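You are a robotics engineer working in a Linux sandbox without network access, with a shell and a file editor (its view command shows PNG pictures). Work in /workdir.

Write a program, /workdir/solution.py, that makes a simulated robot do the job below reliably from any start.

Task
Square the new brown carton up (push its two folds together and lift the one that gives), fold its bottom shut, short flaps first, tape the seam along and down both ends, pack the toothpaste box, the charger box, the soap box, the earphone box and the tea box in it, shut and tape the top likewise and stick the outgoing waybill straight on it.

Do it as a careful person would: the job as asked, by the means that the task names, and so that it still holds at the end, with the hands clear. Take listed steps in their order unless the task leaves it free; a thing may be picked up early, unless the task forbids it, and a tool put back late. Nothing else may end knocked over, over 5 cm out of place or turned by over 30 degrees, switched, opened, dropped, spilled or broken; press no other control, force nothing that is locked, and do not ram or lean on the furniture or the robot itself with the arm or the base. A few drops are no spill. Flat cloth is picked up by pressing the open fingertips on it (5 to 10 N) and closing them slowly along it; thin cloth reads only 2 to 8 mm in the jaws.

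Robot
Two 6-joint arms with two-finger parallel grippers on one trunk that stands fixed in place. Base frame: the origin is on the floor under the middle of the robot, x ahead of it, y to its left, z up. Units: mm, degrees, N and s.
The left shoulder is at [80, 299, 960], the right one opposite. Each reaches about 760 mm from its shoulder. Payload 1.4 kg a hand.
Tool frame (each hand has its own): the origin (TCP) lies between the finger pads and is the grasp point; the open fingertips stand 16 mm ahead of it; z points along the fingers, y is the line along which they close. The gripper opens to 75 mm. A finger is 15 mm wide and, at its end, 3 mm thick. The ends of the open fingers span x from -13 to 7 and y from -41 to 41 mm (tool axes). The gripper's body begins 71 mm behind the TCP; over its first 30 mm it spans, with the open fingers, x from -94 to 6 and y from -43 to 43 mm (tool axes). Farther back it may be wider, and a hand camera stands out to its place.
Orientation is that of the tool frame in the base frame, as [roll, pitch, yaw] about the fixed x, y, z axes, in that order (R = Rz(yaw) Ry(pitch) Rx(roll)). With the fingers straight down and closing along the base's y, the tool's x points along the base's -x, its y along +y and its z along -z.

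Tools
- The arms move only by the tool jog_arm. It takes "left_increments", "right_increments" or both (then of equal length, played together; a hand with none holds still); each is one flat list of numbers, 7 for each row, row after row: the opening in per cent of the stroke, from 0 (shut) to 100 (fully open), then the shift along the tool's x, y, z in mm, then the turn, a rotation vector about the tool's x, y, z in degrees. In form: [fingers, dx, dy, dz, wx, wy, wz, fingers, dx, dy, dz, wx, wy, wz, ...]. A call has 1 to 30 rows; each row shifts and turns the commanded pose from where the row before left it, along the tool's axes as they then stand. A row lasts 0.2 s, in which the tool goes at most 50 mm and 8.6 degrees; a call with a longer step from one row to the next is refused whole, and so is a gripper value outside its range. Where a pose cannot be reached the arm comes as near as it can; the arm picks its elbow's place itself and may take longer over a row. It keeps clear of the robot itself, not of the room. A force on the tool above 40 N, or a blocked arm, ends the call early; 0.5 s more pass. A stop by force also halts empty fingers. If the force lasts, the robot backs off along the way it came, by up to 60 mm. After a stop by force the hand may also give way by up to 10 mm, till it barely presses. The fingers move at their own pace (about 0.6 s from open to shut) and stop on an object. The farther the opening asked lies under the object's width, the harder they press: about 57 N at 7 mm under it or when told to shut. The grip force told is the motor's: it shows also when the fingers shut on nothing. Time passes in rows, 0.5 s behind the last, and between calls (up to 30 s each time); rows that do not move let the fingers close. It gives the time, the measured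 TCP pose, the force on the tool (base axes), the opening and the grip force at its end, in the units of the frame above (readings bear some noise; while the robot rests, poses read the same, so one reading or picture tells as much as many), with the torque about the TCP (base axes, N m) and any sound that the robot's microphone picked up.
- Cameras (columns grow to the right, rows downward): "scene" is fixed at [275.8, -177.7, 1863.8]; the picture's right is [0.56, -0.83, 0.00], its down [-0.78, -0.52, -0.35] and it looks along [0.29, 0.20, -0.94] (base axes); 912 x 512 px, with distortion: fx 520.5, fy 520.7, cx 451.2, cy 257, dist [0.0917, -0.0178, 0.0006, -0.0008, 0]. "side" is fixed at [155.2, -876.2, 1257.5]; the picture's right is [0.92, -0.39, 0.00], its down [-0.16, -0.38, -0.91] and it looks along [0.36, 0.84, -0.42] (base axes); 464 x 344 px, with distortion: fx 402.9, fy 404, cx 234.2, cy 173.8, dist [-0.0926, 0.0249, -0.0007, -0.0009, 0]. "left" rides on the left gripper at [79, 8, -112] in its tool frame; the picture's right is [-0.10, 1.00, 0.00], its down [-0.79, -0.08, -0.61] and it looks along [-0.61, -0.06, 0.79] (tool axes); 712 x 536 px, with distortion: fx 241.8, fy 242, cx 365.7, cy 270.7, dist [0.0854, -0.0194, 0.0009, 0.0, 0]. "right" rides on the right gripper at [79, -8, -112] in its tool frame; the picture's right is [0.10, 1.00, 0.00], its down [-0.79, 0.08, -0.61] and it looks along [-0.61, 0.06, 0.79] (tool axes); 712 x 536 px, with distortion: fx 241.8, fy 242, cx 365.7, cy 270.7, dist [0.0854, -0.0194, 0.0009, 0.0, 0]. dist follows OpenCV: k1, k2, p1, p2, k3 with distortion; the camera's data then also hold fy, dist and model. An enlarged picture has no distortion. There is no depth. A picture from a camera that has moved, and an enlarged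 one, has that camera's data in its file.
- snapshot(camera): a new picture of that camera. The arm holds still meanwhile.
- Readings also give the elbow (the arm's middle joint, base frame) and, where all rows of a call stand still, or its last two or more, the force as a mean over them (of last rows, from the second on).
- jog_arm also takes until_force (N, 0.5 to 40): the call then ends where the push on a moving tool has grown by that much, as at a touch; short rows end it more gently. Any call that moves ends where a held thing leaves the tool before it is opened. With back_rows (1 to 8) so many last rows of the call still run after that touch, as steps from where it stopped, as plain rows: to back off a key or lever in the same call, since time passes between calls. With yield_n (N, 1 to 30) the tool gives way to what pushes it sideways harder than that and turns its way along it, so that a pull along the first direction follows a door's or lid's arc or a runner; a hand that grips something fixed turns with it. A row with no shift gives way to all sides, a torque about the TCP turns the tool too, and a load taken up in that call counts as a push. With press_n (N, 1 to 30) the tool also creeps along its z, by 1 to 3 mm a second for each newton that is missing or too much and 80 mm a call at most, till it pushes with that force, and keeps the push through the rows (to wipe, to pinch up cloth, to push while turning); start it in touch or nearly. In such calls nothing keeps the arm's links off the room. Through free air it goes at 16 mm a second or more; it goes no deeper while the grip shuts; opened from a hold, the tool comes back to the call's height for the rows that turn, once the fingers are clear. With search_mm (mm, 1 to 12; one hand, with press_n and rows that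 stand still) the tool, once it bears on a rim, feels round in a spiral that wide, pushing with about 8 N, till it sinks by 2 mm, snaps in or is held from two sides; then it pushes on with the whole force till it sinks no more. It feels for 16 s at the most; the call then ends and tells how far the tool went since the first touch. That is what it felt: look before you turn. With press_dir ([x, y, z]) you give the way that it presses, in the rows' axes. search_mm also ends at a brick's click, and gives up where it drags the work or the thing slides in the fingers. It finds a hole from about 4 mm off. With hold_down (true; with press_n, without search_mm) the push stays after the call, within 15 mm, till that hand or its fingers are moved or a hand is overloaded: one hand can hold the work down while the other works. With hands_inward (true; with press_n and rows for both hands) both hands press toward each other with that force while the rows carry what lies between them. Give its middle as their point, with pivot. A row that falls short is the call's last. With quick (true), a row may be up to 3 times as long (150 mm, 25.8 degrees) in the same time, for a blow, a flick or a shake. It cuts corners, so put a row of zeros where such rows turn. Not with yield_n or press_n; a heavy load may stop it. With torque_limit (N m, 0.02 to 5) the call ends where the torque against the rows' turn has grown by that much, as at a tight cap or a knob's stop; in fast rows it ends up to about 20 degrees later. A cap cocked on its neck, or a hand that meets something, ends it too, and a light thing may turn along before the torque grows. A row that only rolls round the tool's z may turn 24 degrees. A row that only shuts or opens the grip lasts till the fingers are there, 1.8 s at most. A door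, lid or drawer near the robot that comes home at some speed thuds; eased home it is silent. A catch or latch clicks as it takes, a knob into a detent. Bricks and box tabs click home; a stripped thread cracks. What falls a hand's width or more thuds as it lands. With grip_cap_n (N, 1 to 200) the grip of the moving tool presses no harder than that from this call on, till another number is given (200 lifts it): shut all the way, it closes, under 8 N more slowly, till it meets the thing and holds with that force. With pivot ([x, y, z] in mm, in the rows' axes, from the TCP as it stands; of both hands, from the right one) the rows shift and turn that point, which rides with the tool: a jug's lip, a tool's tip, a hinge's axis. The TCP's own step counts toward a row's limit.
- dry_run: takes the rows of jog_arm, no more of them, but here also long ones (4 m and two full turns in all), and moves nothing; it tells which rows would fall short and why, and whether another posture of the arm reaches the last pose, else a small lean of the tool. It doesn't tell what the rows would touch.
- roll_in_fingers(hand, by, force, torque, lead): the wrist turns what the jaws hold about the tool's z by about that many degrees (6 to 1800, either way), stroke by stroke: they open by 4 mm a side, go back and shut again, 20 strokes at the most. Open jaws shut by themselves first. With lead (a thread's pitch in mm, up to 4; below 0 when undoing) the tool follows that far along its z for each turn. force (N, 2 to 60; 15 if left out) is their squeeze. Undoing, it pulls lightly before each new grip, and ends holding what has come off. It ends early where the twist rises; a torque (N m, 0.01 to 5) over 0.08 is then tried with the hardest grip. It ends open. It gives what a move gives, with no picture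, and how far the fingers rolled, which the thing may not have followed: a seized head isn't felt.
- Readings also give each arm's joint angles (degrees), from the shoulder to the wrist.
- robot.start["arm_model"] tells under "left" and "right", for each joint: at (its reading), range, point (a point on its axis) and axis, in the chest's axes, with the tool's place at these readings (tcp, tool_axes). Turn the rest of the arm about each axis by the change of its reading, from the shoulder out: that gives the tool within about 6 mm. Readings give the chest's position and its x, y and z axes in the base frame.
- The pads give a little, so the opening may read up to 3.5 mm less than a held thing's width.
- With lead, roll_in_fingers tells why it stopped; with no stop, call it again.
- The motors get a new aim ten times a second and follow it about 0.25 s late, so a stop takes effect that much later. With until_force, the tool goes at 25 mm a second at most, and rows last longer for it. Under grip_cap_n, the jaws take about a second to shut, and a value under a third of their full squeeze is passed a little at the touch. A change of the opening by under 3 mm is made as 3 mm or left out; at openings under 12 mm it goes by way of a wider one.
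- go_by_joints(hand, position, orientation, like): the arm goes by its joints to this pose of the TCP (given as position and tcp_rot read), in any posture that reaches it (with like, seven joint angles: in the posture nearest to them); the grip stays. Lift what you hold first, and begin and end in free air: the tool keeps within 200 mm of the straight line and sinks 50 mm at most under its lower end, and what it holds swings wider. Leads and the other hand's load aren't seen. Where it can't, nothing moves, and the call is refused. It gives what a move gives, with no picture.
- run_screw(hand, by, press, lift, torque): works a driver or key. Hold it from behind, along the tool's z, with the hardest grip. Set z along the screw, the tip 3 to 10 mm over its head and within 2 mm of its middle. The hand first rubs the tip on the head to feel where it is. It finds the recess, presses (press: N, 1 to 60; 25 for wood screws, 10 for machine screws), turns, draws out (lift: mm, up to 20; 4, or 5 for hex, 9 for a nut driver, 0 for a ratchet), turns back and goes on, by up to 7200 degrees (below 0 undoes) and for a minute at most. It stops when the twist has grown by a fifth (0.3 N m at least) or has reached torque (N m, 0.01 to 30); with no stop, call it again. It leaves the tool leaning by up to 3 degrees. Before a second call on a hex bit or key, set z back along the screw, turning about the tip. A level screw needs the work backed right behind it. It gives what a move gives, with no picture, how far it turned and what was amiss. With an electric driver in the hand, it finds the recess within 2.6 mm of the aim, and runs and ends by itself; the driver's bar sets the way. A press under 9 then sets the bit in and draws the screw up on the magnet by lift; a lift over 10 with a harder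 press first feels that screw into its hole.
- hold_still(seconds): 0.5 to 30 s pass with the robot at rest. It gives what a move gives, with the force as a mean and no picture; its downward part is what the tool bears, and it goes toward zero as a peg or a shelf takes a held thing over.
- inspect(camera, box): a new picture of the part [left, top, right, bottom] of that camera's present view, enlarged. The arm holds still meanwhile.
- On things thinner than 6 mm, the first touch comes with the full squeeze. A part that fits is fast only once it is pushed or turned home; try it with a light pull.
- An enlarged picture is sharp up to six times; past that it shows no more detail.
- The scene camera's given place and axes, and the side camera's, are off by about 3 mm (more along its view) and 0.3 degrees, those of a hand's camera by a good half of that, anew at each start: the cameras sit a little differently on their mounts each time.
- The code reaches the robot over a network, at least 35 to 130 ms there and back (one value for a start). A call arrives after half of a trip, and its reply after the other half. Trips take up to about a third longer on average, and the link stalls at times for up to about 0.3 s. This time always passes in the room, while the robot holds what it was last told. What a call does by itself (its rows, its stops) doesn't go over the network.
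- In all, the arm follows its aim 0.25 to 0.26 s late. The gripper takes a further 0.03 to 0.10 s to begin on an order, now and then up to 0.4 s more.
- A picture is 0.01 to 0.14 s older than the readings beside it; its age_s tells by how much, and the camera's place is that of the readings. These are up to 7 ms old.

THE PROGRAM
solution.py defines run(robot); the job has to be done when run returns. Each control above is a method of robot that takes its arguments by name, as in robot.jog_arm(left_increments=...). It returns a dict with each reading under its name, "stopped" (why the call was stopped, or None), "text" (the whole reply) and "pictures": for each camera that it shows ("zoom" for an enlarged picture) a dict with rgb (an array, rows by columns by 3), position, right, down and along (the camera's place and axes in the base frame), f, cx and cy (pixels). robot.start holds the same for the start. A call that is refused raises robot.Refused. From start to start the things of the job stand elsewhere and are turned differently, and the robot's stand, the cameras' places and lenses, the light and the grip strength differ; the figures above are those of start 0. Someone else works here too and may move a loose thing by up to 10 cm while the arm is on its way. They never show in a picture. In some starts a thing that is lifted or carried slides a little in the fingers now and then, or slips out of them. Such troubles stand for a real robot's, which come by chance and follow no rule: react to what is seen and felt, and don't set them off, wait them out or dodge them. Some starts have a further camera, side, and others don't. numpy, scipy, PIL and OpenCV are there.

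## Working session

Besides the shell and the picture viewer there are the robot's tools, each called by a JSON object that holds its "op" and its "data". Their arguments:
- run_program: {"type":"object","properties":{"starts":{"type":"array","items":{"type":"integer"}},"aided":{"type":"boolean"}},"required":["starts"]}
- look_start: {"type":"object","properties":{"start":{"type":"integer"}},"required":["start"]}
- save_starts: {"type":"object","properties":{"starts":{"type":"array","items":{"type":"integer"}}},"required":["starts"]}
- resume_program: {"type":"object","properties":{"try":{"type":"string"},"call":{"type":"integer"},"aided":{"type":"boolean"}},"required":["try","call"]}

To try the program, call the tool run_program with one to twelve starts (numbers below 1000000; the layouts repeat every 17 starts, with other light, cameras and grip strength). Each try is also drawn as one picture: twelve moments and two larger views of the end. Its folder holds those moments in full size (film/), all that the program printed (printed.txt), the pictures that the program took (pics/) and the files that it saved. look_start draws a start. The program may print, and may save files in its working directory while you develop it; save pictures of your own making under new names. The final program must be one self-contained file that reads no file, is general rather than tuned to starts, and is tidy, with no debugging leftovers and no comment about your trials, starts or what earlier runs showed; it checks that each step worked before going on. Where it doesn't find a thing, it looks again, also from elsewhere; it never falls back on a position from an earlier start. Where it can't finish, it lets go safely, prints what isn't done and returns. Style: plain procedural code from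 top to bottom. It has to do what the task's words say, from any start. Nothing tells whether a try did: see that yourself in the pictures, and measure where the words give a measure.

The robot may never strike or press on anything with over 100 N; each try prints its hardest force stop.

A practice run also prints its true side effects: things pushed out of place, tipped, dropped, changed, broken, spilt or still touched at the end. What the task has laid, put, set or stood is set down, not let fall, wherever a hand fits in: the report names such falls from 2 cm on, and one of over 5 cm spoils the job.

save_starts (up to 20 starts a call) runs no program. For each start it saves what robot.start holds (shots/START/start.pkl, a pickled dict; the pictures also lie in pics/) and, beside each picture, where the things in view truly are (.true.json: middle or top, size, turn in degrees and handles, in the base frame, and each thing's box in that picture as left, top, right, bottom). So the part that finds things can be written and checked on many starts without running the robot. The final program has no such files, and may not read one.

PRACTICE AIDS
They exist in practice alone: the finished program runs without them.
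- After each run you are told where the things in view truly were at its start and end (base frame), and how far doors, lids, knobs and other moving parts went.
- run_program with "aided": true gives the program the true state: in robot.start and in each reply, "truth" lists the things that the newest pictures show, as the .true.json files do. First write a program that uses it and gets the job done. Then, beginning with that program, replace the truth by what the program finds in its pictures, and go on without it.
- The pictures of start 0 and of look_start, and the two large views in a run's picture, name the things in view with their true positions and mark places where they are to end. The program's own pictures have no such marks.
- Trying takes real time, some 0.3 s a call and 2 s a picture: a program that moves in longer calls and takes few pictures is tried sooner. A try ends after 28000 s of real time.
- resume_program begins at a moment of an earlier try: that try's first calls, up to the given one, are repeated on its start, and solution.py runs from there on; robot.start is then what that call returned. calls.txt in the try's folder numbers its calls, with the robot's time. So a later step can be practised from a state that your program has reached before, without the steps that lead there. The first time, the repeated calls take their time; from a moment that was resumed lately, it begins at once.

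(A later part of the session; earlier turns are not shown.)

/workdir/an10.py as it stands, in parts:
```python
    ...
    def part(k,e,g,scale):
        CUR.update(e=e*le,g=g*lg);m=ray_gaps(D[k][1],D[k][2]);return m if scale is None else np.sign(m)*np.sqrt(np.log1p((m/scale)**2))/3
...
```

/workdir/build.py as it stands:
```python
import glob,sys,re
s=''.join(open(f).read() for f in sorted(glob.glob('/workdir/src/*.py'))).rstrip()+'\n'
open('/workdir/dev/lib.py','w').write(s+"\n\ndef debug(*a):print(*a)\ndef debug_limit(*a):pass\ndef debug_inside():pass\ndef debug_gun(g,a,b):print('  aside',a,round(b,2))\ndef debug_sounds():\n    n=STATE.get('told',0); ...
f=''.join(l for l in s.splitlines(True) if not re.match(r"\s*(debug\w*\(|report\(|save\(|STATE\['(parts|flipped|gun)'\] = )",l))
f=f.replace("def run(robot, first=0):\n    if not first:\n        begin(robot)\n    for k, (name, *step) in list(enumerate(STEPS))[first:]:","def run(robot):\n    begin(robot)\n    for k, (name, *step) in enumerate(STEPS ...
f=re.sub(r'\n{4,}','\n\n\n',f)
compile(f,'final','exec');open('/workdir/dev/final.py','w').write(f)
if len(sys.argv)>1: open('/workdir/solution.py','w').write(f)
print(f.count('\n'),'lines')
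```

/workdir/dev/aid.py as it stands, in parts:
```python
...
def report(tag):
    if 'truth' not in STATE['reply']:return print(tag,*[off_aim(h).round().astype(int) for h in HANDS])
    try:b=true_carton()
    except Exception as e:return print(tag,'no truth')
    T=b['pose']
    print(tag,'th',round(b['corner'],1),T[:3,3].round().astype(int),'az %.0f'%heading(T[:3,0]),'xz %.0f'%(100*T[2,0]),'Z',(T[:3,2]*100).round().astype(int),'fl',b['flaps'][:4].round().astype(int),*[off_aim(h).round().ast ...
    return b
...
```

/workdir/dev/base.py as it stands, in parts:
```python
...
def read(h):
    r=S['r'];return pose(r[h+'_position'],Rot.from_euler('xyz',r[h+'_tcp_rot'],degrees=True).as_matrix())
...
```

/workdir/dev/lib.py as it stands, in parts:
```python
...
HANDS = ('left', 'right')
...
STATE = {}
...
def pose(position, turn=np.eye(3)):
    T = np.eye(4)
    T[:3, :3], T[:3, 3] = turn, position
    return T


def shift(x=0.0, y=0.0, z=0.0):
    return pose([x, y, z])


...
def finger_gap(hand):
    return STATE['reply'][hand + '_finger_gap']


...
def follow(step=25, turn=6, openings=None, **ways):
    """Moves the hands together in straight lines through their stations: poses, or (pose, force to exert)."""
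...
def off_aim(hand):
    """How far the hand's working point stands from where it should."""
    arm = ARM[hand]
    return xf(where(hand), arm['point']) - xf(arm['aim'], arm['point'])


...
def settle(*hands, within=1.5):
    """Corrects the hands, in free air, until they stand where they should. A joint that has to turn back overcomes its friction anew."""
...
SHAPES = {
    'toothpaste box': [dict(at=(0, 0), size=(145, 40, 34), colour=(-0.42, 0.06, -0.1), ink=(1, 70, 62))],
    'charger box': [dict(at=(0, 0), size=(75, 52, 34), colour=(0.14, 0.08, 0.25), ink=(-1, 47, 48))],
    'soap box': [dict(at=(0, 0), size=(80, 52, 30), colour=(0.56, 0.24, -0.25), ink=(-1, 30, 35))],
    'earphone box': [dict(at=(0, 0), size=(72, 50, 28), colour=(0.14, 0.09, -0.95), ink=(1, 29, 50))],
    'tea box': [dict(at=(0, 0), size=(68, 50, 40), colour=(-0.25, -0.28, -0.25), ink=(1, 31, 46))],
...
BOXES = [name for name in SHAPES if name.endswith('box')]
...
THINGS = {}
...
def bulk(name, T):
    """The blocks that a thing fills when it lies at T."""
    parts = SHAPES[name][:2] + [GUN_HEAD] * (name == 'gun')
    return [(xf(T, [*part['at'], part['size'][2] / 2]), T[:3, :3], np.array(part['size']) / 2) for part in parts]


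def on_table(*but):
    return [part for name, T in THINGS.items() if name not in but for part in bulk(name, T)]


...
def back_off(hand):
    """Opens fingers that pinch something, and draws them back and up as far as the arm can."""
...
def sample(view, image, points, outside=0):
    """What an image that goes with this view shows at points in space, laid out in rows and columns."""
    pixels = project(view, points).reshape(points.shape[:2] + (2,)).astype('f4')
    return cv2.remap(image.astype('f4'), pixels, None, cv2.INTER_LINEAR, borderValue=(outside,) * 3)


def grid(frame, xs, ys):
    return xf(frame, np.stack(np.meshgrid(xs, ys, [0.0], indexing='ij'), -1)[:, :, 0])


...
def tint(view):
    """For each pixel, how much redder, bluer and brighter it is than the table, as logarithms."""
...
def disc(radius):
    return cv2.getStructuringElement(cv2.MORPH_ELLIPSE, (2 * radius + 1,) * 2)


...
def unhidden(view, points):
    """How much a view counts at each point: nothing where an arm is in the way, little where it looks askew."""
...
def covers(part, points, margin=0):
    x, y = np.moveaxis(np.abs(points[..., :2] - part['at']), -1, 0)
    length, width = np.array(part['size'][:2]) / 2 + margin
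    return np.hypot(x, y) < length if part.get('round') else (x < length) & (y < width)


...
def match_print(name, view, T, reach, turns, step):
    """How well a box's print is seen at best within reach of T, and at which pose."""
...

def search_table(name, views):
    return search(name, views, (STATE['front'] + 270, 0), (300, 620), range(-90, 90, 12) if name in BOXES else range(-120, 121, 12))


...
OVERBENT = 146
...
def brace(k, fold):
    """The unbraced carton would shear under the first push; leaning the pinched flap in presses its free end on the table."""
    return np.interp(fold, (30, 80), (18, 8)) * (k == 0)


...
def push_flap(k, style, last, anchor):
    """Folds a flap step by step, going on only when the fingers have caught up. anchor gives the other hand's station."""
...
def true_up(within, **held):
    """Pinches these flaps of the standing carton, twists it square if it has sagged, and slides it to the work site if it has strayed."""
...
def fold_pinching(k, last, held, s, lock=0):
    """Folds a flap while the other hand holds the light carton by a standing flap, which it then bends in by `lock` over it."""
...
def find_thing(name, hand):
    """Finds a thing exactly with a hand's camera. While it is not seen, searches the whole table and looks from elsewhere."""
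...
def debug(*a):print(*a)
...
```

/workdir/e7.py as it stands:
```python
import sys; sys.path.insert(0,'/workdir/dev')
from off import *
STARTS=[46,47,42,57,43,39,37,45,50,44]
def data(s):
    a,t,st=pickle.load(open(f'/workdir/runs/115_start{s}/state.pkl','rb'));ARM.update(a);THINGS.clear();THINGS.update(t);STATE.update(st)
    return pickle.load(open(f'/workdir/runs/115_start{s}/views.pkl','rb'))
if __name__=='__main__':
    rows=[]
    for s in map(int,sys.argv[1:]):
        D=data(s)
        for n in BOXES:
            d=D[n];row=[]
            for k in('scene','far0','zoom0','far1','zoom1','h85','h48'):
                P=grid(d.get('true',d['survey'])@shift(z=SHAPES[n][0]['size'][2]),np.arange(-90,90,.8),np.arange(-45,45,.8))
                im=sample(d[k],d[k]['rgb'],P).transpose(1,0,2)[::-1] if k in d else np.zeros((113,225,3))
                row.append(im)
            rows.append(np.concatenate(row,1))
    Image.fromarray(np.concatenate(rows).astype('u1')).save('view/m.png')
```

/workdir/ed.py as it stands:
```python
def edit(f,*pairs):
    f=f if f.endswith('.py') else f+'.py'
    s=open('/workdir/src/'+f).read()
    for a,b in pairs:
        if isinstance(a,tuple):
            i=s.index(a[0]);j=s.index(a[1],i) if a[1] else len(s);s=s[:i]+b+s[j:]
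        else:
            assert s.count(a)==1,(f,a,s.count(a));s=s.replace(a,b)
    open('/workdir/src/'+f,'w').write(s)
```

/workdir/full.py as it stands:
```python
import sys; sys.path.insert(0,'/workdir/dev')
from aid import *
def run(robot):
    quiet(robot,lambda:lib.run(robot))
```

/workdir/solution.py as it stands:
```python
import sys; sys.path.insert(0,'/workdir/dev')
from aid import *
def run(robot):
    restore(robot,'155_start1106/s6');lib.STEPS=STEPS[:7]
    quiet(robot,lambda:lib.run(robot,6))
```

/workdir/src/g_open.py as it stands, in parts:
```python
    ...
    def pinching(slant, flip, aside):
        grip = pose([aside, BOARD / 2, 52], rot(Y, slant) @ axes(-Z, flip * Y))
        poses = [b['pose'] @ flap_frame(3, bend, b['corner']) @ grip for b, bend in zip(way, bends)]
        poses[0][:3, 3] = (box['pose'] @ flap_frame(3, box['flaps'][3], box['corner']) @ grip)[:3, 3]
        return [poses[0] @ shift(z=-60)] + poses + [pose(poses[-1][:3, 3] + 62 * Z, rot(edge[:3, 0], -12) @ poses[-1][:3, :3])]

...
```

```bash
cd /workdir && cat > e19.py <<'E'
from e7 import *
import lib
def table():
    M={}
    for s in STARTS[:10]:
        D=data(s);THINGS.clear()
        for n in BOXES:
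            d=D[n]
            if 'true' not in d: continue
            for k in ('far0','far1'):
                if k not in d: continue
                for m in BOXES:
                    T=match_print(m,d[k],d['true'],20,range(0,360,6),2)[1]
                    M.setdefault((m,n),[]).append(match_print(m,d[k],T,4,range(-4,5),0.8)[0]-0.25)
    for m in BOXES:
        print(m[:5],*['%s %.2f..%.2f'%(n[:4],min(M[m,n]),max(M[m,n])) for n in BOXES],sep=' | ')
table()
E
(timeout 500 python e19.py > /tmp/a.txt 2>&1 &) ; sleep 3; python - <<'E'
from ed import edit
edit('e_find',
("""    \"\"\"How well a box's print is seen at best within reach of T, and at which pose.\"\"\"""","""    \"\"\"How well a box's print is seen at best within reach of T, and at which pose. Ink of the wrong shade counts half.\"\"\""""),
("""    strokes = cv2.morphologyEx(part['ink'][0] * (light + (red + blue) / 3), cv2.MORPH_TOPHAT, disc(int(7 / step)))
    shown = (unhidden(view, points) > 0.003) & vacant(points, name, -6)
""","""    shade = part['ink'][0] * (light + (red + blue) / 3)
    strokes = cv2.morphologyEx(shade, cv2.MORPH_TOPHAT, disc(int(7 / step)))
    shown = (unhidden(view, points) > 0.003) & vacant(points, BOXES, -6)
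"""),
("""(shown, mask), (image, mask), (image ** 2, mask), (shown, ink), (shown, ink ** 2), (image, ink), (hue, mask))]
        seen, seen_square, inked, inked_square, both, hued = np.array(sums[1:]) / (sums[0] + 1e-3)
""","""(shown, mask), (image, mask), (image ** 2, mask), (shown, ink), (shown, ink ** 2), (image, ink), (hue, mask),
            (shown * shade, mask), (shown * shade, ink))]
        seen, seen_square, inked, inked_square, both, hued, shaded, ink_shade = np.array(sums[1:]) / (sums[0] + 1e-3)
"""),
("""np.sqrt(np.clip(sums[0] / 0.9, 0, 1))
""","""np.sqrt(np.clip(sums[0] / 0.9, 0, 1)) / (1 + (ink_shade < shaded * inked))
"""),
("""def vacant(points, name, room):
    \"\"\"The points that stay this far from the walls and from all things but the one named.\"\"\"
    blocks = STATE['walls'] + [part for other, T in THINGS.items() if other != name for part in bulk(other, T)]
    return np.all([(np.abs((points - middle) @ turn) > half + [room, room, 20]).any(2) for middle, turn, half in blocks], 0)
""","""def vacant(points, but, room):
    \"\"\"The points that stay this far from the walls and from all things but those named.\"\"\"
    return np.all([(np.abs((points - middle) @ turn) > half + [room, room, 20]).any(2) for middle, turn, half in STATE['walls'] + on_table(*but)], 0)
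"""),
("vacant(points, name, 12)","vacant(points, [name], 12)"))
E
sleep 100; cat /tmp/a.txt; python build.py; timeout 400 python e19.py
```

```text
2505 lines
tooth | toot 0.40..0.67 | char 0.11..0.16 | soap -0.00..0.03 | earp 0.00..0.13 | tea  0.02..0.17
charg | toot 0.15..0.45 | char 0.41..0.69 | soap 0.19..0.32 | earp 0.18..0.44 | tea  0.16..0.38
soap  | toot -0.11..0.11 | char 0.05..0.22 | soap 0.60..0.68 | earp 0.05..0.21 | tea  -0.01..0.11
earph | toot 0.21..0.39 | char 0.27..0.42 | soap 0.19..0.26 | earp 0.55..0.68 | tea  0.39..0.61
tea b | toot 0.09..0.22 | char 0.04..0.14 | soap 0.03..0.08 | earp 0.20..0.28 | tea  0.41..0.69
```

```bash
cd /workdir && cat /tmp/a.txt; cat > e20.py <<'E'
from e7 import *
M={}
for s in STARTS:
    D=data(s);THINGS.clear()
    for n in BOXES:
        d=D[n]
        if 'true' not in d: continue
        for k in ('far0','far1'):
            if k not in d: continue
            T=match_print(n,d[k],d['true'],8,range(0,360,180),2)[1];T=match_print(n,d[k],T,4,range(-4,5),0.8)[1]
            p=SHAPES[n][0];L,W,H=p['size']
            loc=grid(np.eye(4),np.arange(-L/2+3,L/2-2,1.),np.arange(-W/2+3,W/2-2,1.))
            P=xf(T@shift(z=H),loc);ok=unhidden(d[k],P)>0.003
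            c=sample(d[k],tint(d[k]).transpose(1,2,0),P)
            ring=grid(np.eye(4),np.arange(-L/2-40,L/2+40,2.),np.arange(-W/2-40,W/2+40,2.));R=xf(T,ring);m=~covers(p,ring,20)&(unhidden(d[k],R)>0.003)
            t=np.percentile(sample(d[k],tint(d[k])[2],R)[m],70)
            med=np.median(c[ok],0);q=np.percentile(c[ok][:,2],(10,50,90))
            M.setdefault(n,[]).append([*med,med[2]-t,(q[2]-q[1])-(q[1]-q[0])])
np.set_printoptions(precision=2)
for n in BOXES:
    a=np.array(M[n]);print(n[:5],'min',a.min(0),'med',np.median(a,0),'max',a.max(0))
E
timeout 400 python e20.py
```

```text
tooth | toot 0.40..0.67 | char 0.11..0.16 | soap -0.00..0.08 | earp 0.07..0.16 | tea  0.02..0.18
charg | toot 0.17..0.45 | char 0.41..0.69 | soap 0.19..0.32 | earp 0.18..0.44 | tea  0.16..0.38
soap  | toot -0.02..0.11 | char 0.05..0.22 | soap 0.60..0.68 | earp 0.05..0.21 | tea  -0.01..0.11
earph | toot 0.21..0.39 | char 0.28..0.42 | soap 0.19..0.30 | earp 0.55..0.68 | tea  0.39..0.61
tea b | toot 0.09..0.22 | char 0.04..0.14 | soap 0.03..0.08 | earp 0.20..0.28 | tea  0.41..0.69
tooth min [-0.81  0.05 -0.49 -0.17 -0.22] med [-0.69  0.07 -0.28 -0.    0.02] max [-0.24  0.1   0.23  0.1   0.22]
charg min [ 0.13  0.02 -0.25  0.02 -0.69] med [ 0.14  0.08  0.18  0.24 -0.44] max [ 0.15  0.11  0.28  0.35 -0.19]
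soap  min [ 0.53  0.21 -0.74 -0.45 -0.68] med [ 0.56  0.24 -0.42 -0.15 -0.43] max [ 0.59  0.26 -0.15  0.06 -0.11]
earph min [ 0.12  0.06 -1.31 -1.12 -0.29] med [ 0.13  0.09 -1.05 -0.89  0.7 ] max [ 0.14  0.12 -0.58 -0.62  1.12]
tea b min [-0.43 -0.38 -0.71 -0.53 -0.18] med [-0.26 -0.29 -0.4  -0.22  0.26] max [0.05 0.01 0.12 0.44 0.41]
```

```bash
cd /workdir && python - <<'E'
from ed import edit
edit('e_find',
("""and at which pose. Ink of the wrong shade counts half.\"\"\"""","""and at which pose.\"\"\""""),
("""    shade = part['ink'][0] * (light + (red + blue) / 3)
    strokes = cv2.morphologyEx(shade, cv2.MORPH_TOPHAT, disc(int(7 / step)))
    shown = (unhidden(view, points) > 0.003) & vacant(points, BOXES, -6)
""","""    strokes = cv2.morphologyEx(part['ink'][0] * (light + (red + blue) / 3), cv2.MORPH_TOPHAT, disc(int(7 / step)))
    shown = (unhidden(view, points) > 0.003) & vacant(points, name, -6)
"""),
("""(image, ink), (hue, mask),
            (shown * shade, mask), (shown * shade, ink))]
        seen, seen_square, inked, inked_square, both, hued, shaded, ink_shade = np.array(sums[1:]) / (sums[0] + 1e-3)
""","""(image, ink), (hue, mask))]
        seen, seen_square, inked, inked_square, both, hued = np.array(sums[1:]) / (sums[0] + 1e-3)
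"""),
(""" / (1 + (ink_shade < shaded * inked))
""","""
"""),
("""def vacant(points, but, room):
    \"\"\"The points that stay this far from the walls and from all things but those named.\"\"\"
    return np.all([(np.abs((points - middle) @ turn) > half + [room, room, 20]).any(2) for middle, turn, half in STATE['walls'] + on_table(*but)], 0)
""","""def vacant(points, name, room):
    \"\"\"The points that stay this far from the walls and from all things that are known for sure, but for the one named.\"\"\"
    blocks = STATE['walls'] + on_table(name, *STATE['doubted'])
    return np.all([(np.abs((points - middle) @ turn) > half + [room, room, 20]).any(2) for middle, turn, half in blocks], 0)
"""),
("vacant(points, [name], 12)","vacant(points, name, 12)"),
("""    scores = {}
    for name in sorted(SHAPES""","""    scores, STATE['doubted'] = {}, []
    for name in sorted(SHAPES"""),
("""    for name in SHAPES:
        if scores[name] < 0.5:
            find_thing(name, HANDS[name not in BOXES])
""","""    STATE['doubted'] = [name for name in SHAPES if name in BOXES or scores[name] < 0.5]
    while STATE['doubted']:
        find_thing(STATE['doubted'][0], HANDS[STATE['doubted'][0] not in BOXES])
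        del STATE['doubted'][0]
"""))
edit('i_pick',
("""        score, T = match - 0.25, T if""","""        rival = max(match_print(other, views[0], T, 40, (0, 180), 2)[0] for other in BOXES if other != name)
        debug('  rival', round(rival - 0.25, 2)) if rival > match - 0.1 else 0
        score, T = match - 0.25 - 0.3 * (rival > match), T if"""))
edit('b_arm',("'otherwise': [], 'walls': []}","'otherwise': [], 'walls': [], 'doubted': []}"))
E
python build.py; cat > e19.py <<'E'
from e7 import *
import lib,time
lib.debug=lambda *a:0
M={};t0=time.time();c=0
for s in STARTS[:10]:
    D=data(s);THINGS.clear();STATE['doubted']=list(BOXES)
    for n in BOXES:
        d=D[n]
        if 'true' not in d: continue
        for k in ('far0','far1'):
            if k not in d: continue
            for m in BOXES:
                if m!=n and m[0] not in 'ce':continue
                T=match_print(m,d[k],d['true'],20,range(0,360,6),2)[1]
                match,T=match_print(m,d[k],T,4,range(-4,5),0.8)
                rival=max(match_print(o,d[k],T,40,(0,180),2)[0] for o in BOXES if o!=m)
                M.setdefault((m,n),[]).append(match-0.25-0.3*(rival>match))
for m in BOXES:
    print(m[:5],*['%s %s'%(n[:4],np.sort(M[m,n])[[0,1,-2,-1]].round(2).tolist()) for n in BOXES if (m,n) in M],sep=' | ')
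E
timeout 500 python e19.py
```

```text
2506 lines
tooth | toot [0.4, 0.53, 0.65, 0.67]
charg | toot [-0.12, -0.11, 0.2, 0.2] | char [0.41, 0.58, 0.68, 0.69] | soap [-0.11, -0.08, 0.01, 0.02] | earp [-0.12, -0.11, 0.12, 0.14] | tea  [-0.14, -0.12, 0.22, 0.26]
soap  | soap [0.6, 0.61, 0.67, 0.68]
earph | toot [-0.09, -0.04, 0.07, 0.09] | char [-0.02, 0.03, 0.35, 0.37] | soap [-0.1, -0.09, 0.24, 0.3] | earp [0.55, 0.58, 0.67, 0.68] | tea  [0.09, 0.1, 0.51, 0.61]
tea b | tea  [0.11, 0.59, 0.68, 0.69]
```

```bash
cd /workdir && python - <<'E'
from ed import edit
edit('i_pick',
("""        rival = max(match_print(other, views[0], T, 40, (0, 180), 2)[0] for other in BOXES if other != name)
        debug('  rival', round(rival - 0.25, 2)) if rival > match - 0.1 else 0
        score, T = match - 0.25 - 0.3 * (rival > match), T if""","""        score, T = match - 0.25 - 0.3 * (by_colour(views[0], T) != name), T if"""))
edit('e_find',
("""def search_table(name, views):""","""def by_colour(view, T):
    \"\"\"The box whose colour is most like that of a top which lies at T.\"\"\"
    points = grid(T @ shift(z=33), np.arange(-30, 31, 2), np.arange(-16, 17, 2))
    order = np.argsort(unhidden(view, points).ravel() < 0.003, kind='stable')
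    colour = np.median(sample(view, tint(view).transpose(1, 2, 0), points).reshape(-1, 3)[order][:max(np.sum(unhidden(view, points) > 0.003), 1)], 0)
    return min(BOXES, key=lambda name: np.abs(colour - SHAPES[name][0]['colour']) @ [1, 1, 0.4])


def search_table(name, views):"""))
s=open('e19.py').read()
s=s.replace("                rival=max(match_print(o,d[k],T,40,(0,180),2)[0] for o in BOXES if o!=m)\n","").replace("(rival>match)","(by_colour(d[k],T)!=m)").replace("('far0','far1')","('far0','far1','h85')").replace("if m!=n and m[0] not in 'ce':continue","if m!=n and (m[0] not in 'ce' or k=='h85'):continue")
open('e19.py','w').write(s)
E
python build.py; timeout 500 python e19.py
```

```text
2513 lines
tooth | toot [0.3700000047683716, 0.4000000059604645, 0.6499999761581421, 0.6499999761581421]
charg | toot [-0.12999999523162842, -0.11999999731779099, 0.23000000417232513, 0.3199999928474426] | char [0.4099999964237213, 0.5, 0.6800000071525574, 0.6899999976158142] | soap [-0.10999999940395355, -0.07999999821186066, 0.009999999776482582, 0.019999999552965164] | earp [-0.10000000149011612, -0.10000000149011612, 0.18000000715255737, 0.1899999976158142] | tea  [-0.14000000059604645, -0.11999999731779099, 0.25999999046325684, 0.3400000035762787]
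soap  | soap [0.5400000214576721, 0.6000000238418579, 0.6800000071525574, 0.6899999976158142]
earph | toot [-0.09000000357627869, -0.03999999910593033, 0.07000000029802322, 0.09000000357627869] | char [-0.019999999552965164, 0.019999999552965164, 0.11999999731779099, 0.3700000047683716] | soap [-0.10999999940395355, -0.10999999940395355, 0.0, 0.20999999344348907] | earp [0.5299999713897705, 0.550000011920929, 0.6700000166893005, 0.6800000071525574] | tea  [0.09000000357627869, 0.10000000149011612, 0.2800000011920929, 0.3100000023841858]
tea b | tea  [0.10999999940395355, 0.30000001192092896, 0.6800000071525574, 0.6899999976158142]
```

```bash
cd /workdir && python - <<'E'
from ed import edit
edit('e_find',
("""    order = np.argsort(unhidden(view, points).ravel() < 0.003, kind='stable')
    colour = np.median(sample(view, tint(view).transpose(1, 2, 0), points).reshape(-1, 3)[order][:max(np.sum(unhidden(view, points) > 0.003), 1)], 0)
""","""    weights = unhidden(view, points)
    colour = np.median(sample(view, tint(view).transpose(1, 2, 0), points)[weights >= min(weights.max(), 0.003)], 0)
"""))
edit('i_pick',
("""        score, T = match - 0.25 - 0.3 * (by_colour(views[0], T) != name), T if""","""        mistaken = name in STATE['doubted'] and by_colour(views[0], T) != name
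        score, T = match - 0.25 - 0.3 * mistaken, T if"""))
edit('h_flaps',
("""    push_flap(k, style, last, lambda fold, push: (pinching(held, grip, brace(k, fold)), -push - 5 * Z))""",
 """    push_flap(k, style, last, lambda fold, push: (pinching(held, grip, brace(k, fold)), -push - np.interp(fold, (90, 130), (5, 1.5)) * Z))"""),
("""    fold_pinching(1, 92 if packed else OVERBENT, 3, -85, 62 * packed)""","""    true_up(60, right=2)
    fold_pinching(1, 92 if packed else OVERBENT, 3, -85, 62 * packed)"""))
edit('m_run',
("""    for hand in HANDS:
        with suppress(RuntimeError):
            back_off(hand)""","""    for hand in sorted(HANDS, key=lambda hand: 1 < finger_gap(hand) < 7):
        with suppress(RuntimeError):
            back_off(hand)"""))
edit('k_pack',
("""        else:
            report('in')
""","""        else:
            if np.linalg.norm(off_aim('left')[:2]) > 5.5:
                debug('again set', off_aim('left').round())
                follow(6, 4, left=shift(z=15) @ poses[-1])
                settle('left', within=2.5)
                follow(6, 4, left=poses[-1])
            report('in')
"""),
("""    \"\"\"Lowers the held box along its way. When it or the hand comes to rest on something too high, tries again a little aside.\"\"\"""",
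"""    \"\"\"Lowers the held box along its way. When it or the hand comes to rest on something too high, tries again a little aside.

    A box that has touched the floor short of its place is lifted and set down anew.
    \"\"\""""))
E
python build.py; cat src/g_open.py | sed -n 1,60p; cat t24.py; cat dev/fake.py | head -80
```

```text
2522 lines


# ---------------------------------------------------------------- handling the carton

def left_fold():
    """On the table under the lying carton's left fold: y points along the long walls, away from the carton."""
    box = STATE['carton']
    return pose(box['pose'][:3, 3] * [1, 1, 0] + TABLE * Z, rot(Z, seam_heading(box) - 90)) @ shift(0, (LENGTH + WIDTH * cos(box['corner'])) / 2)


def at_left_fold(F, pitch, aside, slide, up, roll=35):
    return F @ placed([aside, -slide, up], rot(Y, -pitch) @ rot(X, -roll) @ lean(), TIP - 3 * Y)


def site_of(box):
    return np.r_[box['pose'][:2, 3], seam_heading(box)]


def drag_carton(site, span):
    """Slides the carton to a site under two fingertips, which press on its top this far from its middle."""
    box = STATE['carton']
    top = corners(panels(box))[..., 2].max() - 1
    stations = 2 + int(np.abs(site - site_of(box)) @ [1, 1, 2] / 60)
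    frames = [pose([*at[:2], top], rot(Z, at[2] - 90)) for at in np.linspace(site_of(box), site, stations)]
    options = [(inward, tilt, ahead) for inward in (0, 30, 60) for tilt in (0, 10, 20, 30, 40) for ahead in (-30, 0, 30)]
    ways, other = {}, None
    for hand in HANDS:
        tries = np.array([[placed(xf(F, [ahead, span * SIDE[hand], 0]), lean(-inward * SIDE[hand], tilt), TIP) for F in frames]
                          for inward, tilt, ahead in options])
        scores = rate(hand, np.concatenate([shift(z=25) @ tries[:, :1], tries], 1), surroundings('carton'), 0)
        ways[hand] = choose('press on the carton', tries, np.minimum(scores, 20) + [sin(o[0]) * o[1] / 4 - abs(o[2]) / 10 for o in options])
    bring({hand: shift(z=25) @ ways[hand][0] for hand in HANDS}, 0)
    if carton_moved():
        return drag_carton(site, span)
    follow(10, **{hand: [way[0], (way[0], -8 * Z)] for hand, way in ways.items()})
    for k in [*range(1, stations), -1, -1]:
        if k < 0 and max(np.linalg.norm(off_aim(hand)) for hand in HANDS) < 10:
            break
        follow(10, **{hand: (way[k], 2.5 * unit(way[k][:3, 3] - way[k - 1][:3, 3]) - 8 * Z) for hand, way in ways.items()})
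        for hand in HANDS:
            trim(hand, Z, 0.7, turning=False)
        report('dragged')
    for hand in HANDS:
        relax(hand)
    follow(10, **{hand: [way[-1], lifted(hand, 45, way[-1])] for hand, way in ways.items()})
    STATE['carton'] = moved(box, site, 1, 0, 0)


def move_carton(site, span, within=40):
    """Drags the carton until it stands at the site. It turns less than the fingertips do."""
    for _ in range(4):
        off = site - site_of(STATE['carton'])
        if np.abs(off) @ [1, 1, 3] < within:
            return
        drag_carton(site + off * [0, 0, 0.2], span)
        withdraw()
    fail('the carton does not slide')


def flat_site():
import sys; sys.path.insert(0,'/workdir/dev')
from fake import *
import traceback
for L in map(int,sys.argv[1:]):
    r=fake(L);out=[]
    lib.width=None
    def sq():
        slide_flat_carton()
        push_folds_together(21,38)
        F=left_fold();STATE['carton']=set_down({**STATE['carton'],'corner':45},xf(F,[0,-60-(LENGTH+WIDTH*cos(45))/2,0]),STATE['carton']['pose'][:3,:3])
        bend_past_square();STATE['carton']['corner']=88
    for k,(name,f,*a) in enumerate(STEPS):
        if k==0: continue
        if k==3: f=sq
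        t=time.process_time();LOG.clear()
        try: f(*a)
        except RuntimeError as e: out.append(f'{k}:FAIL {e} {LOG}');break
        except Exception: out.append(traceback.format_exc()[-600:]);break
        low=[l for l in LOG if int(l.split(':')[1])<3 and not l.startswith('enter')]
        if any(l.startswith("drag") for l in LOG):out.append(str(LOG))
        if low or (k==2 and LOG):out.append(f'{k}:{low}'+('*' if k==2 else ''))

    print(L,round(r.t),*out,flush=True)
from off import *
import copy
LAY=pickle.load(open('/workdir/dev/layouts.pkl','rb'))
GUNS={}
class Fake:
    class Refused(Exception):pass
    def __init__(s):
        s.T={h:PARKED[h].copy() for h in HANDS};s.gap={h:75. for h in HANDS};s.t=0;s.n=0;s.width={h:2.6 for h in HANDS};s.start=s.reply()
    def reply(s):
        r=dict(stopped=None,text='',clock=s.t)
        for h in HANDS:
            T=links(h,ARM[h]['q'])[1] if h in ARM and s.n else s.T[h]
            r.update({h+'_position':T[:3,3],h+'_tcp_rot':Rotation.from_matrix(T[:3,:3]).as_euler('xyz',degrees=True),h+'_finger_gap':s.gap[h],h+'_contact_force':np.zeros(3),h+'_grip_force':0})
        return r
    def jog_arm(s,**k):
        s.n+=1
        for h in HANDS:
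            if h+'_increments' in k:
                r=np.reshape(k[h+'_increments'],(-1,7));s.gap[h]=max(r[-1,0]*.75,s.width[h]);n=len(r)
        s.t+=.2*n+.6;return s.reply()
    def hold_still(s,seconds):s.t+=seconds;return s.reply()
def fake(layout):
    STATE.clear();ARM.clear();THINGS.clear();r=Fake();begin(r);L=copy.deepcopy(LAY[layout])
    THINGS.update(L['things']);STATE.update(walls=L['walls'],front=L['front'],left=L['left'],carton=flat_carton(*L['flat']))
    if 'gun' not in THINGS:THINGS['gun']=pose([L['front']+60,L['flat'][1]-300,TABLE])
    lib.report=lambda tag:None;lib.save=lambda n:0;lib.print=lambda *a:None
    lib.find_carton=lambda *a,**k:0
    lib.carton_moved=lambda:False
    def ft(name,hand):r.width[hand]=SHAPES[name][0]['size'][1]-1.5
    lib.find_thing=ft
    def lg(hand,o,f=lib.__dict__.setdefault('_let_go',lib.let_go)):r.width[hand]=2.6;f(hand,o)
    lib.let_go=lg
    lib.search_near=lambda n,v:(1,THINGS[n])
    lib.looks_alike=lambda *a:1
    lib.touch_down=lambda **p:(follow(**p),{h:0 for h in p})[1]
    lib.look=lambda *a,**k:None
    lib.seen_aside=lambda grip:(0,1)
    lib.see_label=lambda v,T,l:T
    lib.heard=lambda s,n:s=='rip'
    LOG.clear();lib.choose=quiet_choose
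    return r
LOG=[]
def quiet_choose(what,options,scores):
    b=int(np.argmax(scores));LOG.append(f'{what.split()[0]}:{scores[b]:.0f}')
    if scores[b]<-2:fail('no room to '+what)
    return options[b]
```

```bash
cd /workdir; timeout 400 python t24.py 1 2; cp full.py solution.py
```

```text
1 1179
2 1219 ['drag:66', 'press:30', 'fetch:9', 'put:30', 'pack:6', 'enter:9', 'enter:11', 'enter:15', 'enter:15', 'enter:14', 'enter:14']
/workdir/dev/lib.py:428: UserWarning: Gimbal lock detected. Setting third angle to zero since it is not possible to uniquely determine all angles.
  reply = note(STATE['robot'].jog_arm(**increments, **options))
```

{"op": "run_program", "data": {"starts": [1106,1022,1005,1001,1009,1027,1031,1046,1050,1064,1077,1083], "aided": true}}

```text
start 1106: the program ran to its end; ended at 1603 s after 1396 calls; force stops 0; side effects: none; picture: runs/157_start1106/film.png
truly, at the start (base frame, mm): new brown carton middle [542.0, 140.0, 752.0], turned -103.0 degrees; toothpaste box middle [337.0, 377.0, 767.0], turned -102.0 degrees; new brown carton inside top [498.0, 149.0, 828.0], turned -103.0 degrees; charger box middle [432.0, 334.0, 767.0], turned -159.0 degrees; soap box middle [501.0, 439.0, 765.0], turned 71.0 degrees; earphone box middle [554.0, 339.0, 764.0], turned 0.0 degrees; tea box middle [604.0, 479.0, 770.0], turned -55.0 degrees; outgoing waybill middle [537.0, -392.0, 825.0], turned -95.0 degrees; new brown carton right bottom flap middle [418.0, -22.0, 754.0], turned to -0.0 degrees (shut 90.0, open 0.0); new brown carton back bottom flap middle [422.0, 13.0, 761.0], turned to 0.0 degrees (shut 90.0, open 0.0); new brown carton left bottom flap middle [467.0, 192.0, 758.0], turned to 0.0 degrees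 (shut 90.0, open 0.0); new brown carton front bottom flap middle [455.0, 159.0, 752.0], turned to 0.0 degrees (shut 90.0, open 0.0); new brown carton back wall middle [509.0, -7.0, 761.0], turned to 178.0 degrees (shut 90.0, open 0.0); new brown carton left wall middle [549.0, 174.0, 758.0], turned to 2.0 degrees (shut 90.0, open 0.0); door lever middle [139.0, 622.0, 1021.0], turned to -0.0 degrees (shut 0.0, open 40.0); blue tape gun middle [524.0, -218.0, 779.0], turned -2.0 degrees
truly, at the end (base frame, mm): new brown carton middle [471.0, -8.0, 802.0], turned -131.0 degrees; earphone box middle [351.0, 16.0, 801.0], turned -130.0 degrees; tea box middle [424.0, 2.0, 811.0], turned 50.0 degrees; outgoing waybill middle [441.0, 13.0, 855.0], turned -41.0 degrees; door lever middle [139.0, 622.0, 1021.0], turned to -0.0 degrees (shut 0.0, open 40.0); new brown carton back wall middle [353.0, 90.0, 802.0], turned to 91.1 degrees (shut 90.0, open 0.0); new brown carton back top flap middle [382.0, 65.0, 853.0], turned to 89.7 degrees (shut 90.0, open 0.0); new brown carton right wall middle [338.0, -43.0, 802.0], turned to 88.9 degrees (shut 90.0, open 0.0); new brown carton right top flap middle [363.0, -14.0, 849.0], turned to 90.0 degrees (shut 90.0, open 0.0); new brown carton left top flap middle [460.0, 97.0, 848.0], turned to 91.4 degrees (shut 90.0, open 0.0); new brown carton left wall middle [485.0, 126.0, 802.0], turned to 88.9 degrees (shut 90.0, open 0.0); new brown carton front top flap middle [442.0, 17.0, 853.0], turned to 90.3 degrees (shut 90.0, open 0.0); new brown carton right bottom flap middle [363.0, -14.0, 755.0], turned to 89.7 degrees (shut 90.0, open 0.0); blue tape gun middle [519.0, -213.0, 779.0], turned -2.0 degrees
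truly, parts that move: new brown carton right bottom flap turns from 90 (shut) to 0 (open) degrees: -0 at the start, -0.6 to 148.3 on the way, 89.7 at the end; new brown carton back bottom flap turns from 90 (shut) to 0 (open) degrees: 0 at the start, -11.1 to 90.4 on the way, 90 at the end; new brown carton left bottom flap turns from 90 (shut) to 0 (open) degrees: 0 at the start, 0 to 150.4 on the way, 89.7 at the end; new brown carton front bottom flap turns from 90 (shut) to 0 (open) degrees: 0 at the start, 0 to 90.4 on the way, 90 at the end; new brown carton back wall turns from 90 (shut) to 0 (open) degrees: 178 at the start, 45 to 178 on the way, 91.1 at the end; new brown carton left wall turns from 90 (shut) to 0 (open) degrees: 2 at the start, 2 to 109 on the way, 88.9 at the end; door lever turns from 0 (shut) to 40 (open) degrees: -0 at the start, -0 to -0 on the way, -0 at the end; new brown carton back top flap turns from 90 (shut) to 0 (open) degrees: 0 at the start, -1.2 to 90.3 on the way, 89.7 at the end
STEP 23 have the waybill straight | cuts 1 retries 1 | Done.

start 1022: the program ran to its end; ended at 2033 s after 1643 calls; force stops 0; side effects: none; picture: runs/157_start1022/film.png
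truly, at the start (base frame, mm): toothpaste box middle [387.0, 363.0, 767.0], turned 108.0 degrees; new brown carton inside top [465.0, 152.0, 828.0], turned -91.0 degrees; charger box middle [661.0, 464.0, 767.0], turned -62.0 degrees; soap box middle [537.0, 459.0, 765.0], turned -123.0 degrees; earphone box middle [710.0, 148.0, 764.0], turned 177.0 degrees; tea box middle [566.0, 330.0, 770.0], turned 38.0 degrees; outgoing waybill middle [380.0, -389.0, 825.0], turned -87.0 degrees; new brown carton back bottom flap middle [417.0, 3.0, 761.0], turned to 0.0 degrees (shut 90.0, open 0.0); new brown carton right bottom flap middle [420.0, -32.0, 754.0], turned to -0.0 degrees (shut 90.0, open 0.0); new brown carton back wall middle [506.0, 1.0, 761.0], turned to 178.0 degrees (shut 90.0, open 0.0); new brown carton right wall middle [505.0, -35.0, 754.0], turned to 2.0 degrees (shut 90.0, open 0.0); new brown carton left bottom flap middle [425.0, 188.0, 758.0], turned to 0.0 degrees (shut 90.0, open 0.0); new brown carton front bottom flap middle [421.0, 153.0, 752.0], turned to 0.0 degrees (shut 90.0, open 0.0); door lever middle [189.0, 622.0, 1021.0], turned to -0.0 degrees (shut 0.0, open 40.0); new brown carton left wall middle [510.0, 186.0, 758.0], turned to 2.0 degrees (shut 90.0, open 0.0); new brown carton back top flap middle [595.0, -2.0, 761.0], turned to 0.0 degrees (shut 90.0, open 0.0)
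truly, at the end (base frame, mm): new brown carton middle [513.0, -17.0, 802.0], turned -131.0 degrees; new brown carton inside top [455.0, 33.0, 758.0], turned -131.0 degrees; earphone box middle [393.0, 14.0, 801.0], turned 44.0 degrees; outgoing waybill middle [479.0, 10.0, 855.0], turned -41.0 degrees; label feeder middle [416.0, -387.0, 787.0], turned -87.0 degrees; door lever middle [189.0, 622.0, 1021.0], turned to -0.0 degrees (shut 0.0, open 40.0); new brown carton back wall middle [397.0, 84.0, 802.0], turned to 89.4 degrees (shut 90.0, open 0.0); new brown carton back top flap middle [426.0, 59.0, 853.0], turned to 89.6 degrees (shut 90.0, open 0.0); new brown carton right wall middle [382.0, -51.0, 802.0], turned to 90.6 degrees (shut 90.0, open 0.0); new brown carton right top flap middle [407.0, -23.0, 849.0], turned to 90.0 degrees (shut 90.0, open 0.0); new brown carton left top flap middle [503.0, 89.0, 849.0], turned to 90.6 degrees (shut 90.0, open 0.0); new brown carton left wall middle [528.0, 118.0, 802.0], turned to 90.6 degrees (shut 90.0, open 0.0); new brown carton right bottom flap middle [407.0, -23.0, 755.0], turned to 89.7 degrees (shut 90.0, open 0.0); new brown carton front top flap middle [484.0, 7.0, 853.0], turned to 90.3 degrees (shut 90.0, open 0.0); door middle [-100.0, 622.0, 999.0], turned to 0.0 degrees (shut 0.0, open 100.0); blue tape gun middle [550.0, -198.0, 779.0], turned 8.0 degrees
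truly, parts that move: new brown carton back bottom flap turns from 90 (shut) to 0 (open) degrees: 0 at the start, -10 to 90.4 on the way, 90 at the end; new brown carton right bottom flap turns from 90 (shut) to 0 (open) degrees: -0 at the start, -0.3 to 149.9 on the way, 89.7 at the end; new brown carton back wall turns from 90 (shut) to 0 (open) degrees: 178 at the start, 45 to 178 on the way, 89.4 at the end; new brown carton right wall turns from 90 (shut) to 0 (open) degrees: 2 at the start, 2 to 135 on the way, 90.6 at the end; new brown carton left bottom flap turns from 90 (shut) to 0 (open) degrees: 0 at the start, 0 to 149.8 on the way, 89.7 at the end; new brown carton front bottom flap turns from 90 (shut) to 0 (open) degrees: 0 at the start, -0.3 to 90.4 on the way, 90 at the end; door lever turns from 0 (shut) to 40 (open) degrees: -0 at the start, -0 to -0 on the way, -0 at the end; new brown carton left wall turns from 90 (shut) to 0 (open) degrees: 2 at the start, 2 to 109.2 on the way, 90.6 at the end
STEP 23 have the waybill straight | cuts 0 retries 2 | Done.

start 1005: the program ran to its end; ended at 1804 s after 1543 calls; force stops 0; side effects: none; picture: runs/157_start1005/film.png
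truly, at the start (base frame, mm): new brown carton middle [509.0, 150.0, 752.0], turned -91.0 degrees; toothpaste box middle [387.0, 363.0, 767.0], turned 108.0 degrees; new brown carton inside top [465.0, 152.0, 828.0], turned -91.0 degrees; charger box middle [661.0, 464.0, 767.0], turned -62.0 degrees; soap box middle [537.0, 459.0, 765.0], turned -123.0 degrees; earphone box middle [710.0, 148.0, 764.0], turned 177.0 degrees; tea box middle [566.0, 330.0, 770.0], turned 38.0 degrees; outgoing waybill middle [380.0, -389.0, 825.0], turned -87.0 degrees; new brown carton left bottom flap middle [425.0, 188.0, 758.0], turned to 0.0 degrees (shut 90.0, open 0.0); new brown carton back bottom flap middle [417.0, 3.0, 761.0], turned to 0.0 degrees (shut 90.0, open 0.0); new brown carton right bottom flap middle [420.0, -32.0, 754.0], turned to -0.0 degrees (shut 90.0, open 0.0); new brown carton front bottom flap middle [421.0, 153.0, 752.0], turned to 0.0 degrees (shut 90.0, open 0.0); new brown carton left wall middle [510.0, 186.0, 758.0], turned to 2.0 degrees (shut 90.0, open 0.0); new brown carton back wall middle [506.0, 1.0, 761.0], turned to 178.0 degrees (shut 90.0, open 0.0); new brown carton right wall middle [505.0, -35.0, 754.0], turned to 2.0 degrees (shut 90.0, open 0.0); new brown carton left top flap middle [595.0, 184.0, 758.0], turned to 0.0 degrees (shut 90.0, open 0.0)
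truly, at the end (base frame, mm): new brown carton middle [509.0, -8.0, 802.0], turned -133.0 degrees; new brown carton inside top [453.0, 45.0, 758.0], turned -133.0 degrees; earphone box middle [392.0, 21.0, 801.0], turned 48.0 degrees; outgoing waybill middle [474.0, 15.0, 855.0], turned -42.0 degrees; label feeder middle [416.0, -387.0, 787.0], turned -87.0 degrees; door lever middle [189.0, 622.0, 1021.0], turned to -0.0 degrees (shut 0.0, open 40.0); new brown carton back wall middle [393.0, 92.0, 802.0], turned to 92.5 degrees (shut 90.0, open 0.0); new brown carton back top flap middle [420.0, 66.0, 853.0], turned to 89.6 degrees (shut 90.0, open 0.0); new brown carton right wall middle [375.0, -40.0, 802.0], turned to 87.5 degrees (shut 90.0, open 0.0); new brown carton right top flap middle [400.0, -11.0, 849.0], turned to 90.0 degrees (shut 90.0, open 0.0); new brown carton left top flap middle [502.0, 95.0, 849.0], turned to 90.6 degrees (shut 90.0, open 0.0); new brown carton left wall middle [527.0, 124.0, 802.0], turned to 87.5 degrees (shut 90.0, open 0.0); new brown carton front top flap middle [481.0, 18.0, 853.0], turned to 90.3 degrees (shut 90.0, open 0.0); new brown carton right bottom flap middle [400.0, -11.0, 755.0], turned to 89.7 degrees (shut 90.0, open 0.0); new brown carton left bottom flap middle [502.0, 95.0, 755.0], turned to 89.7 degrees (shut 90.0, open 0.0); door middle [-100.0, 622.0, 999.0], turned to 0.0 degrees (shut 0.0, open 100.0)
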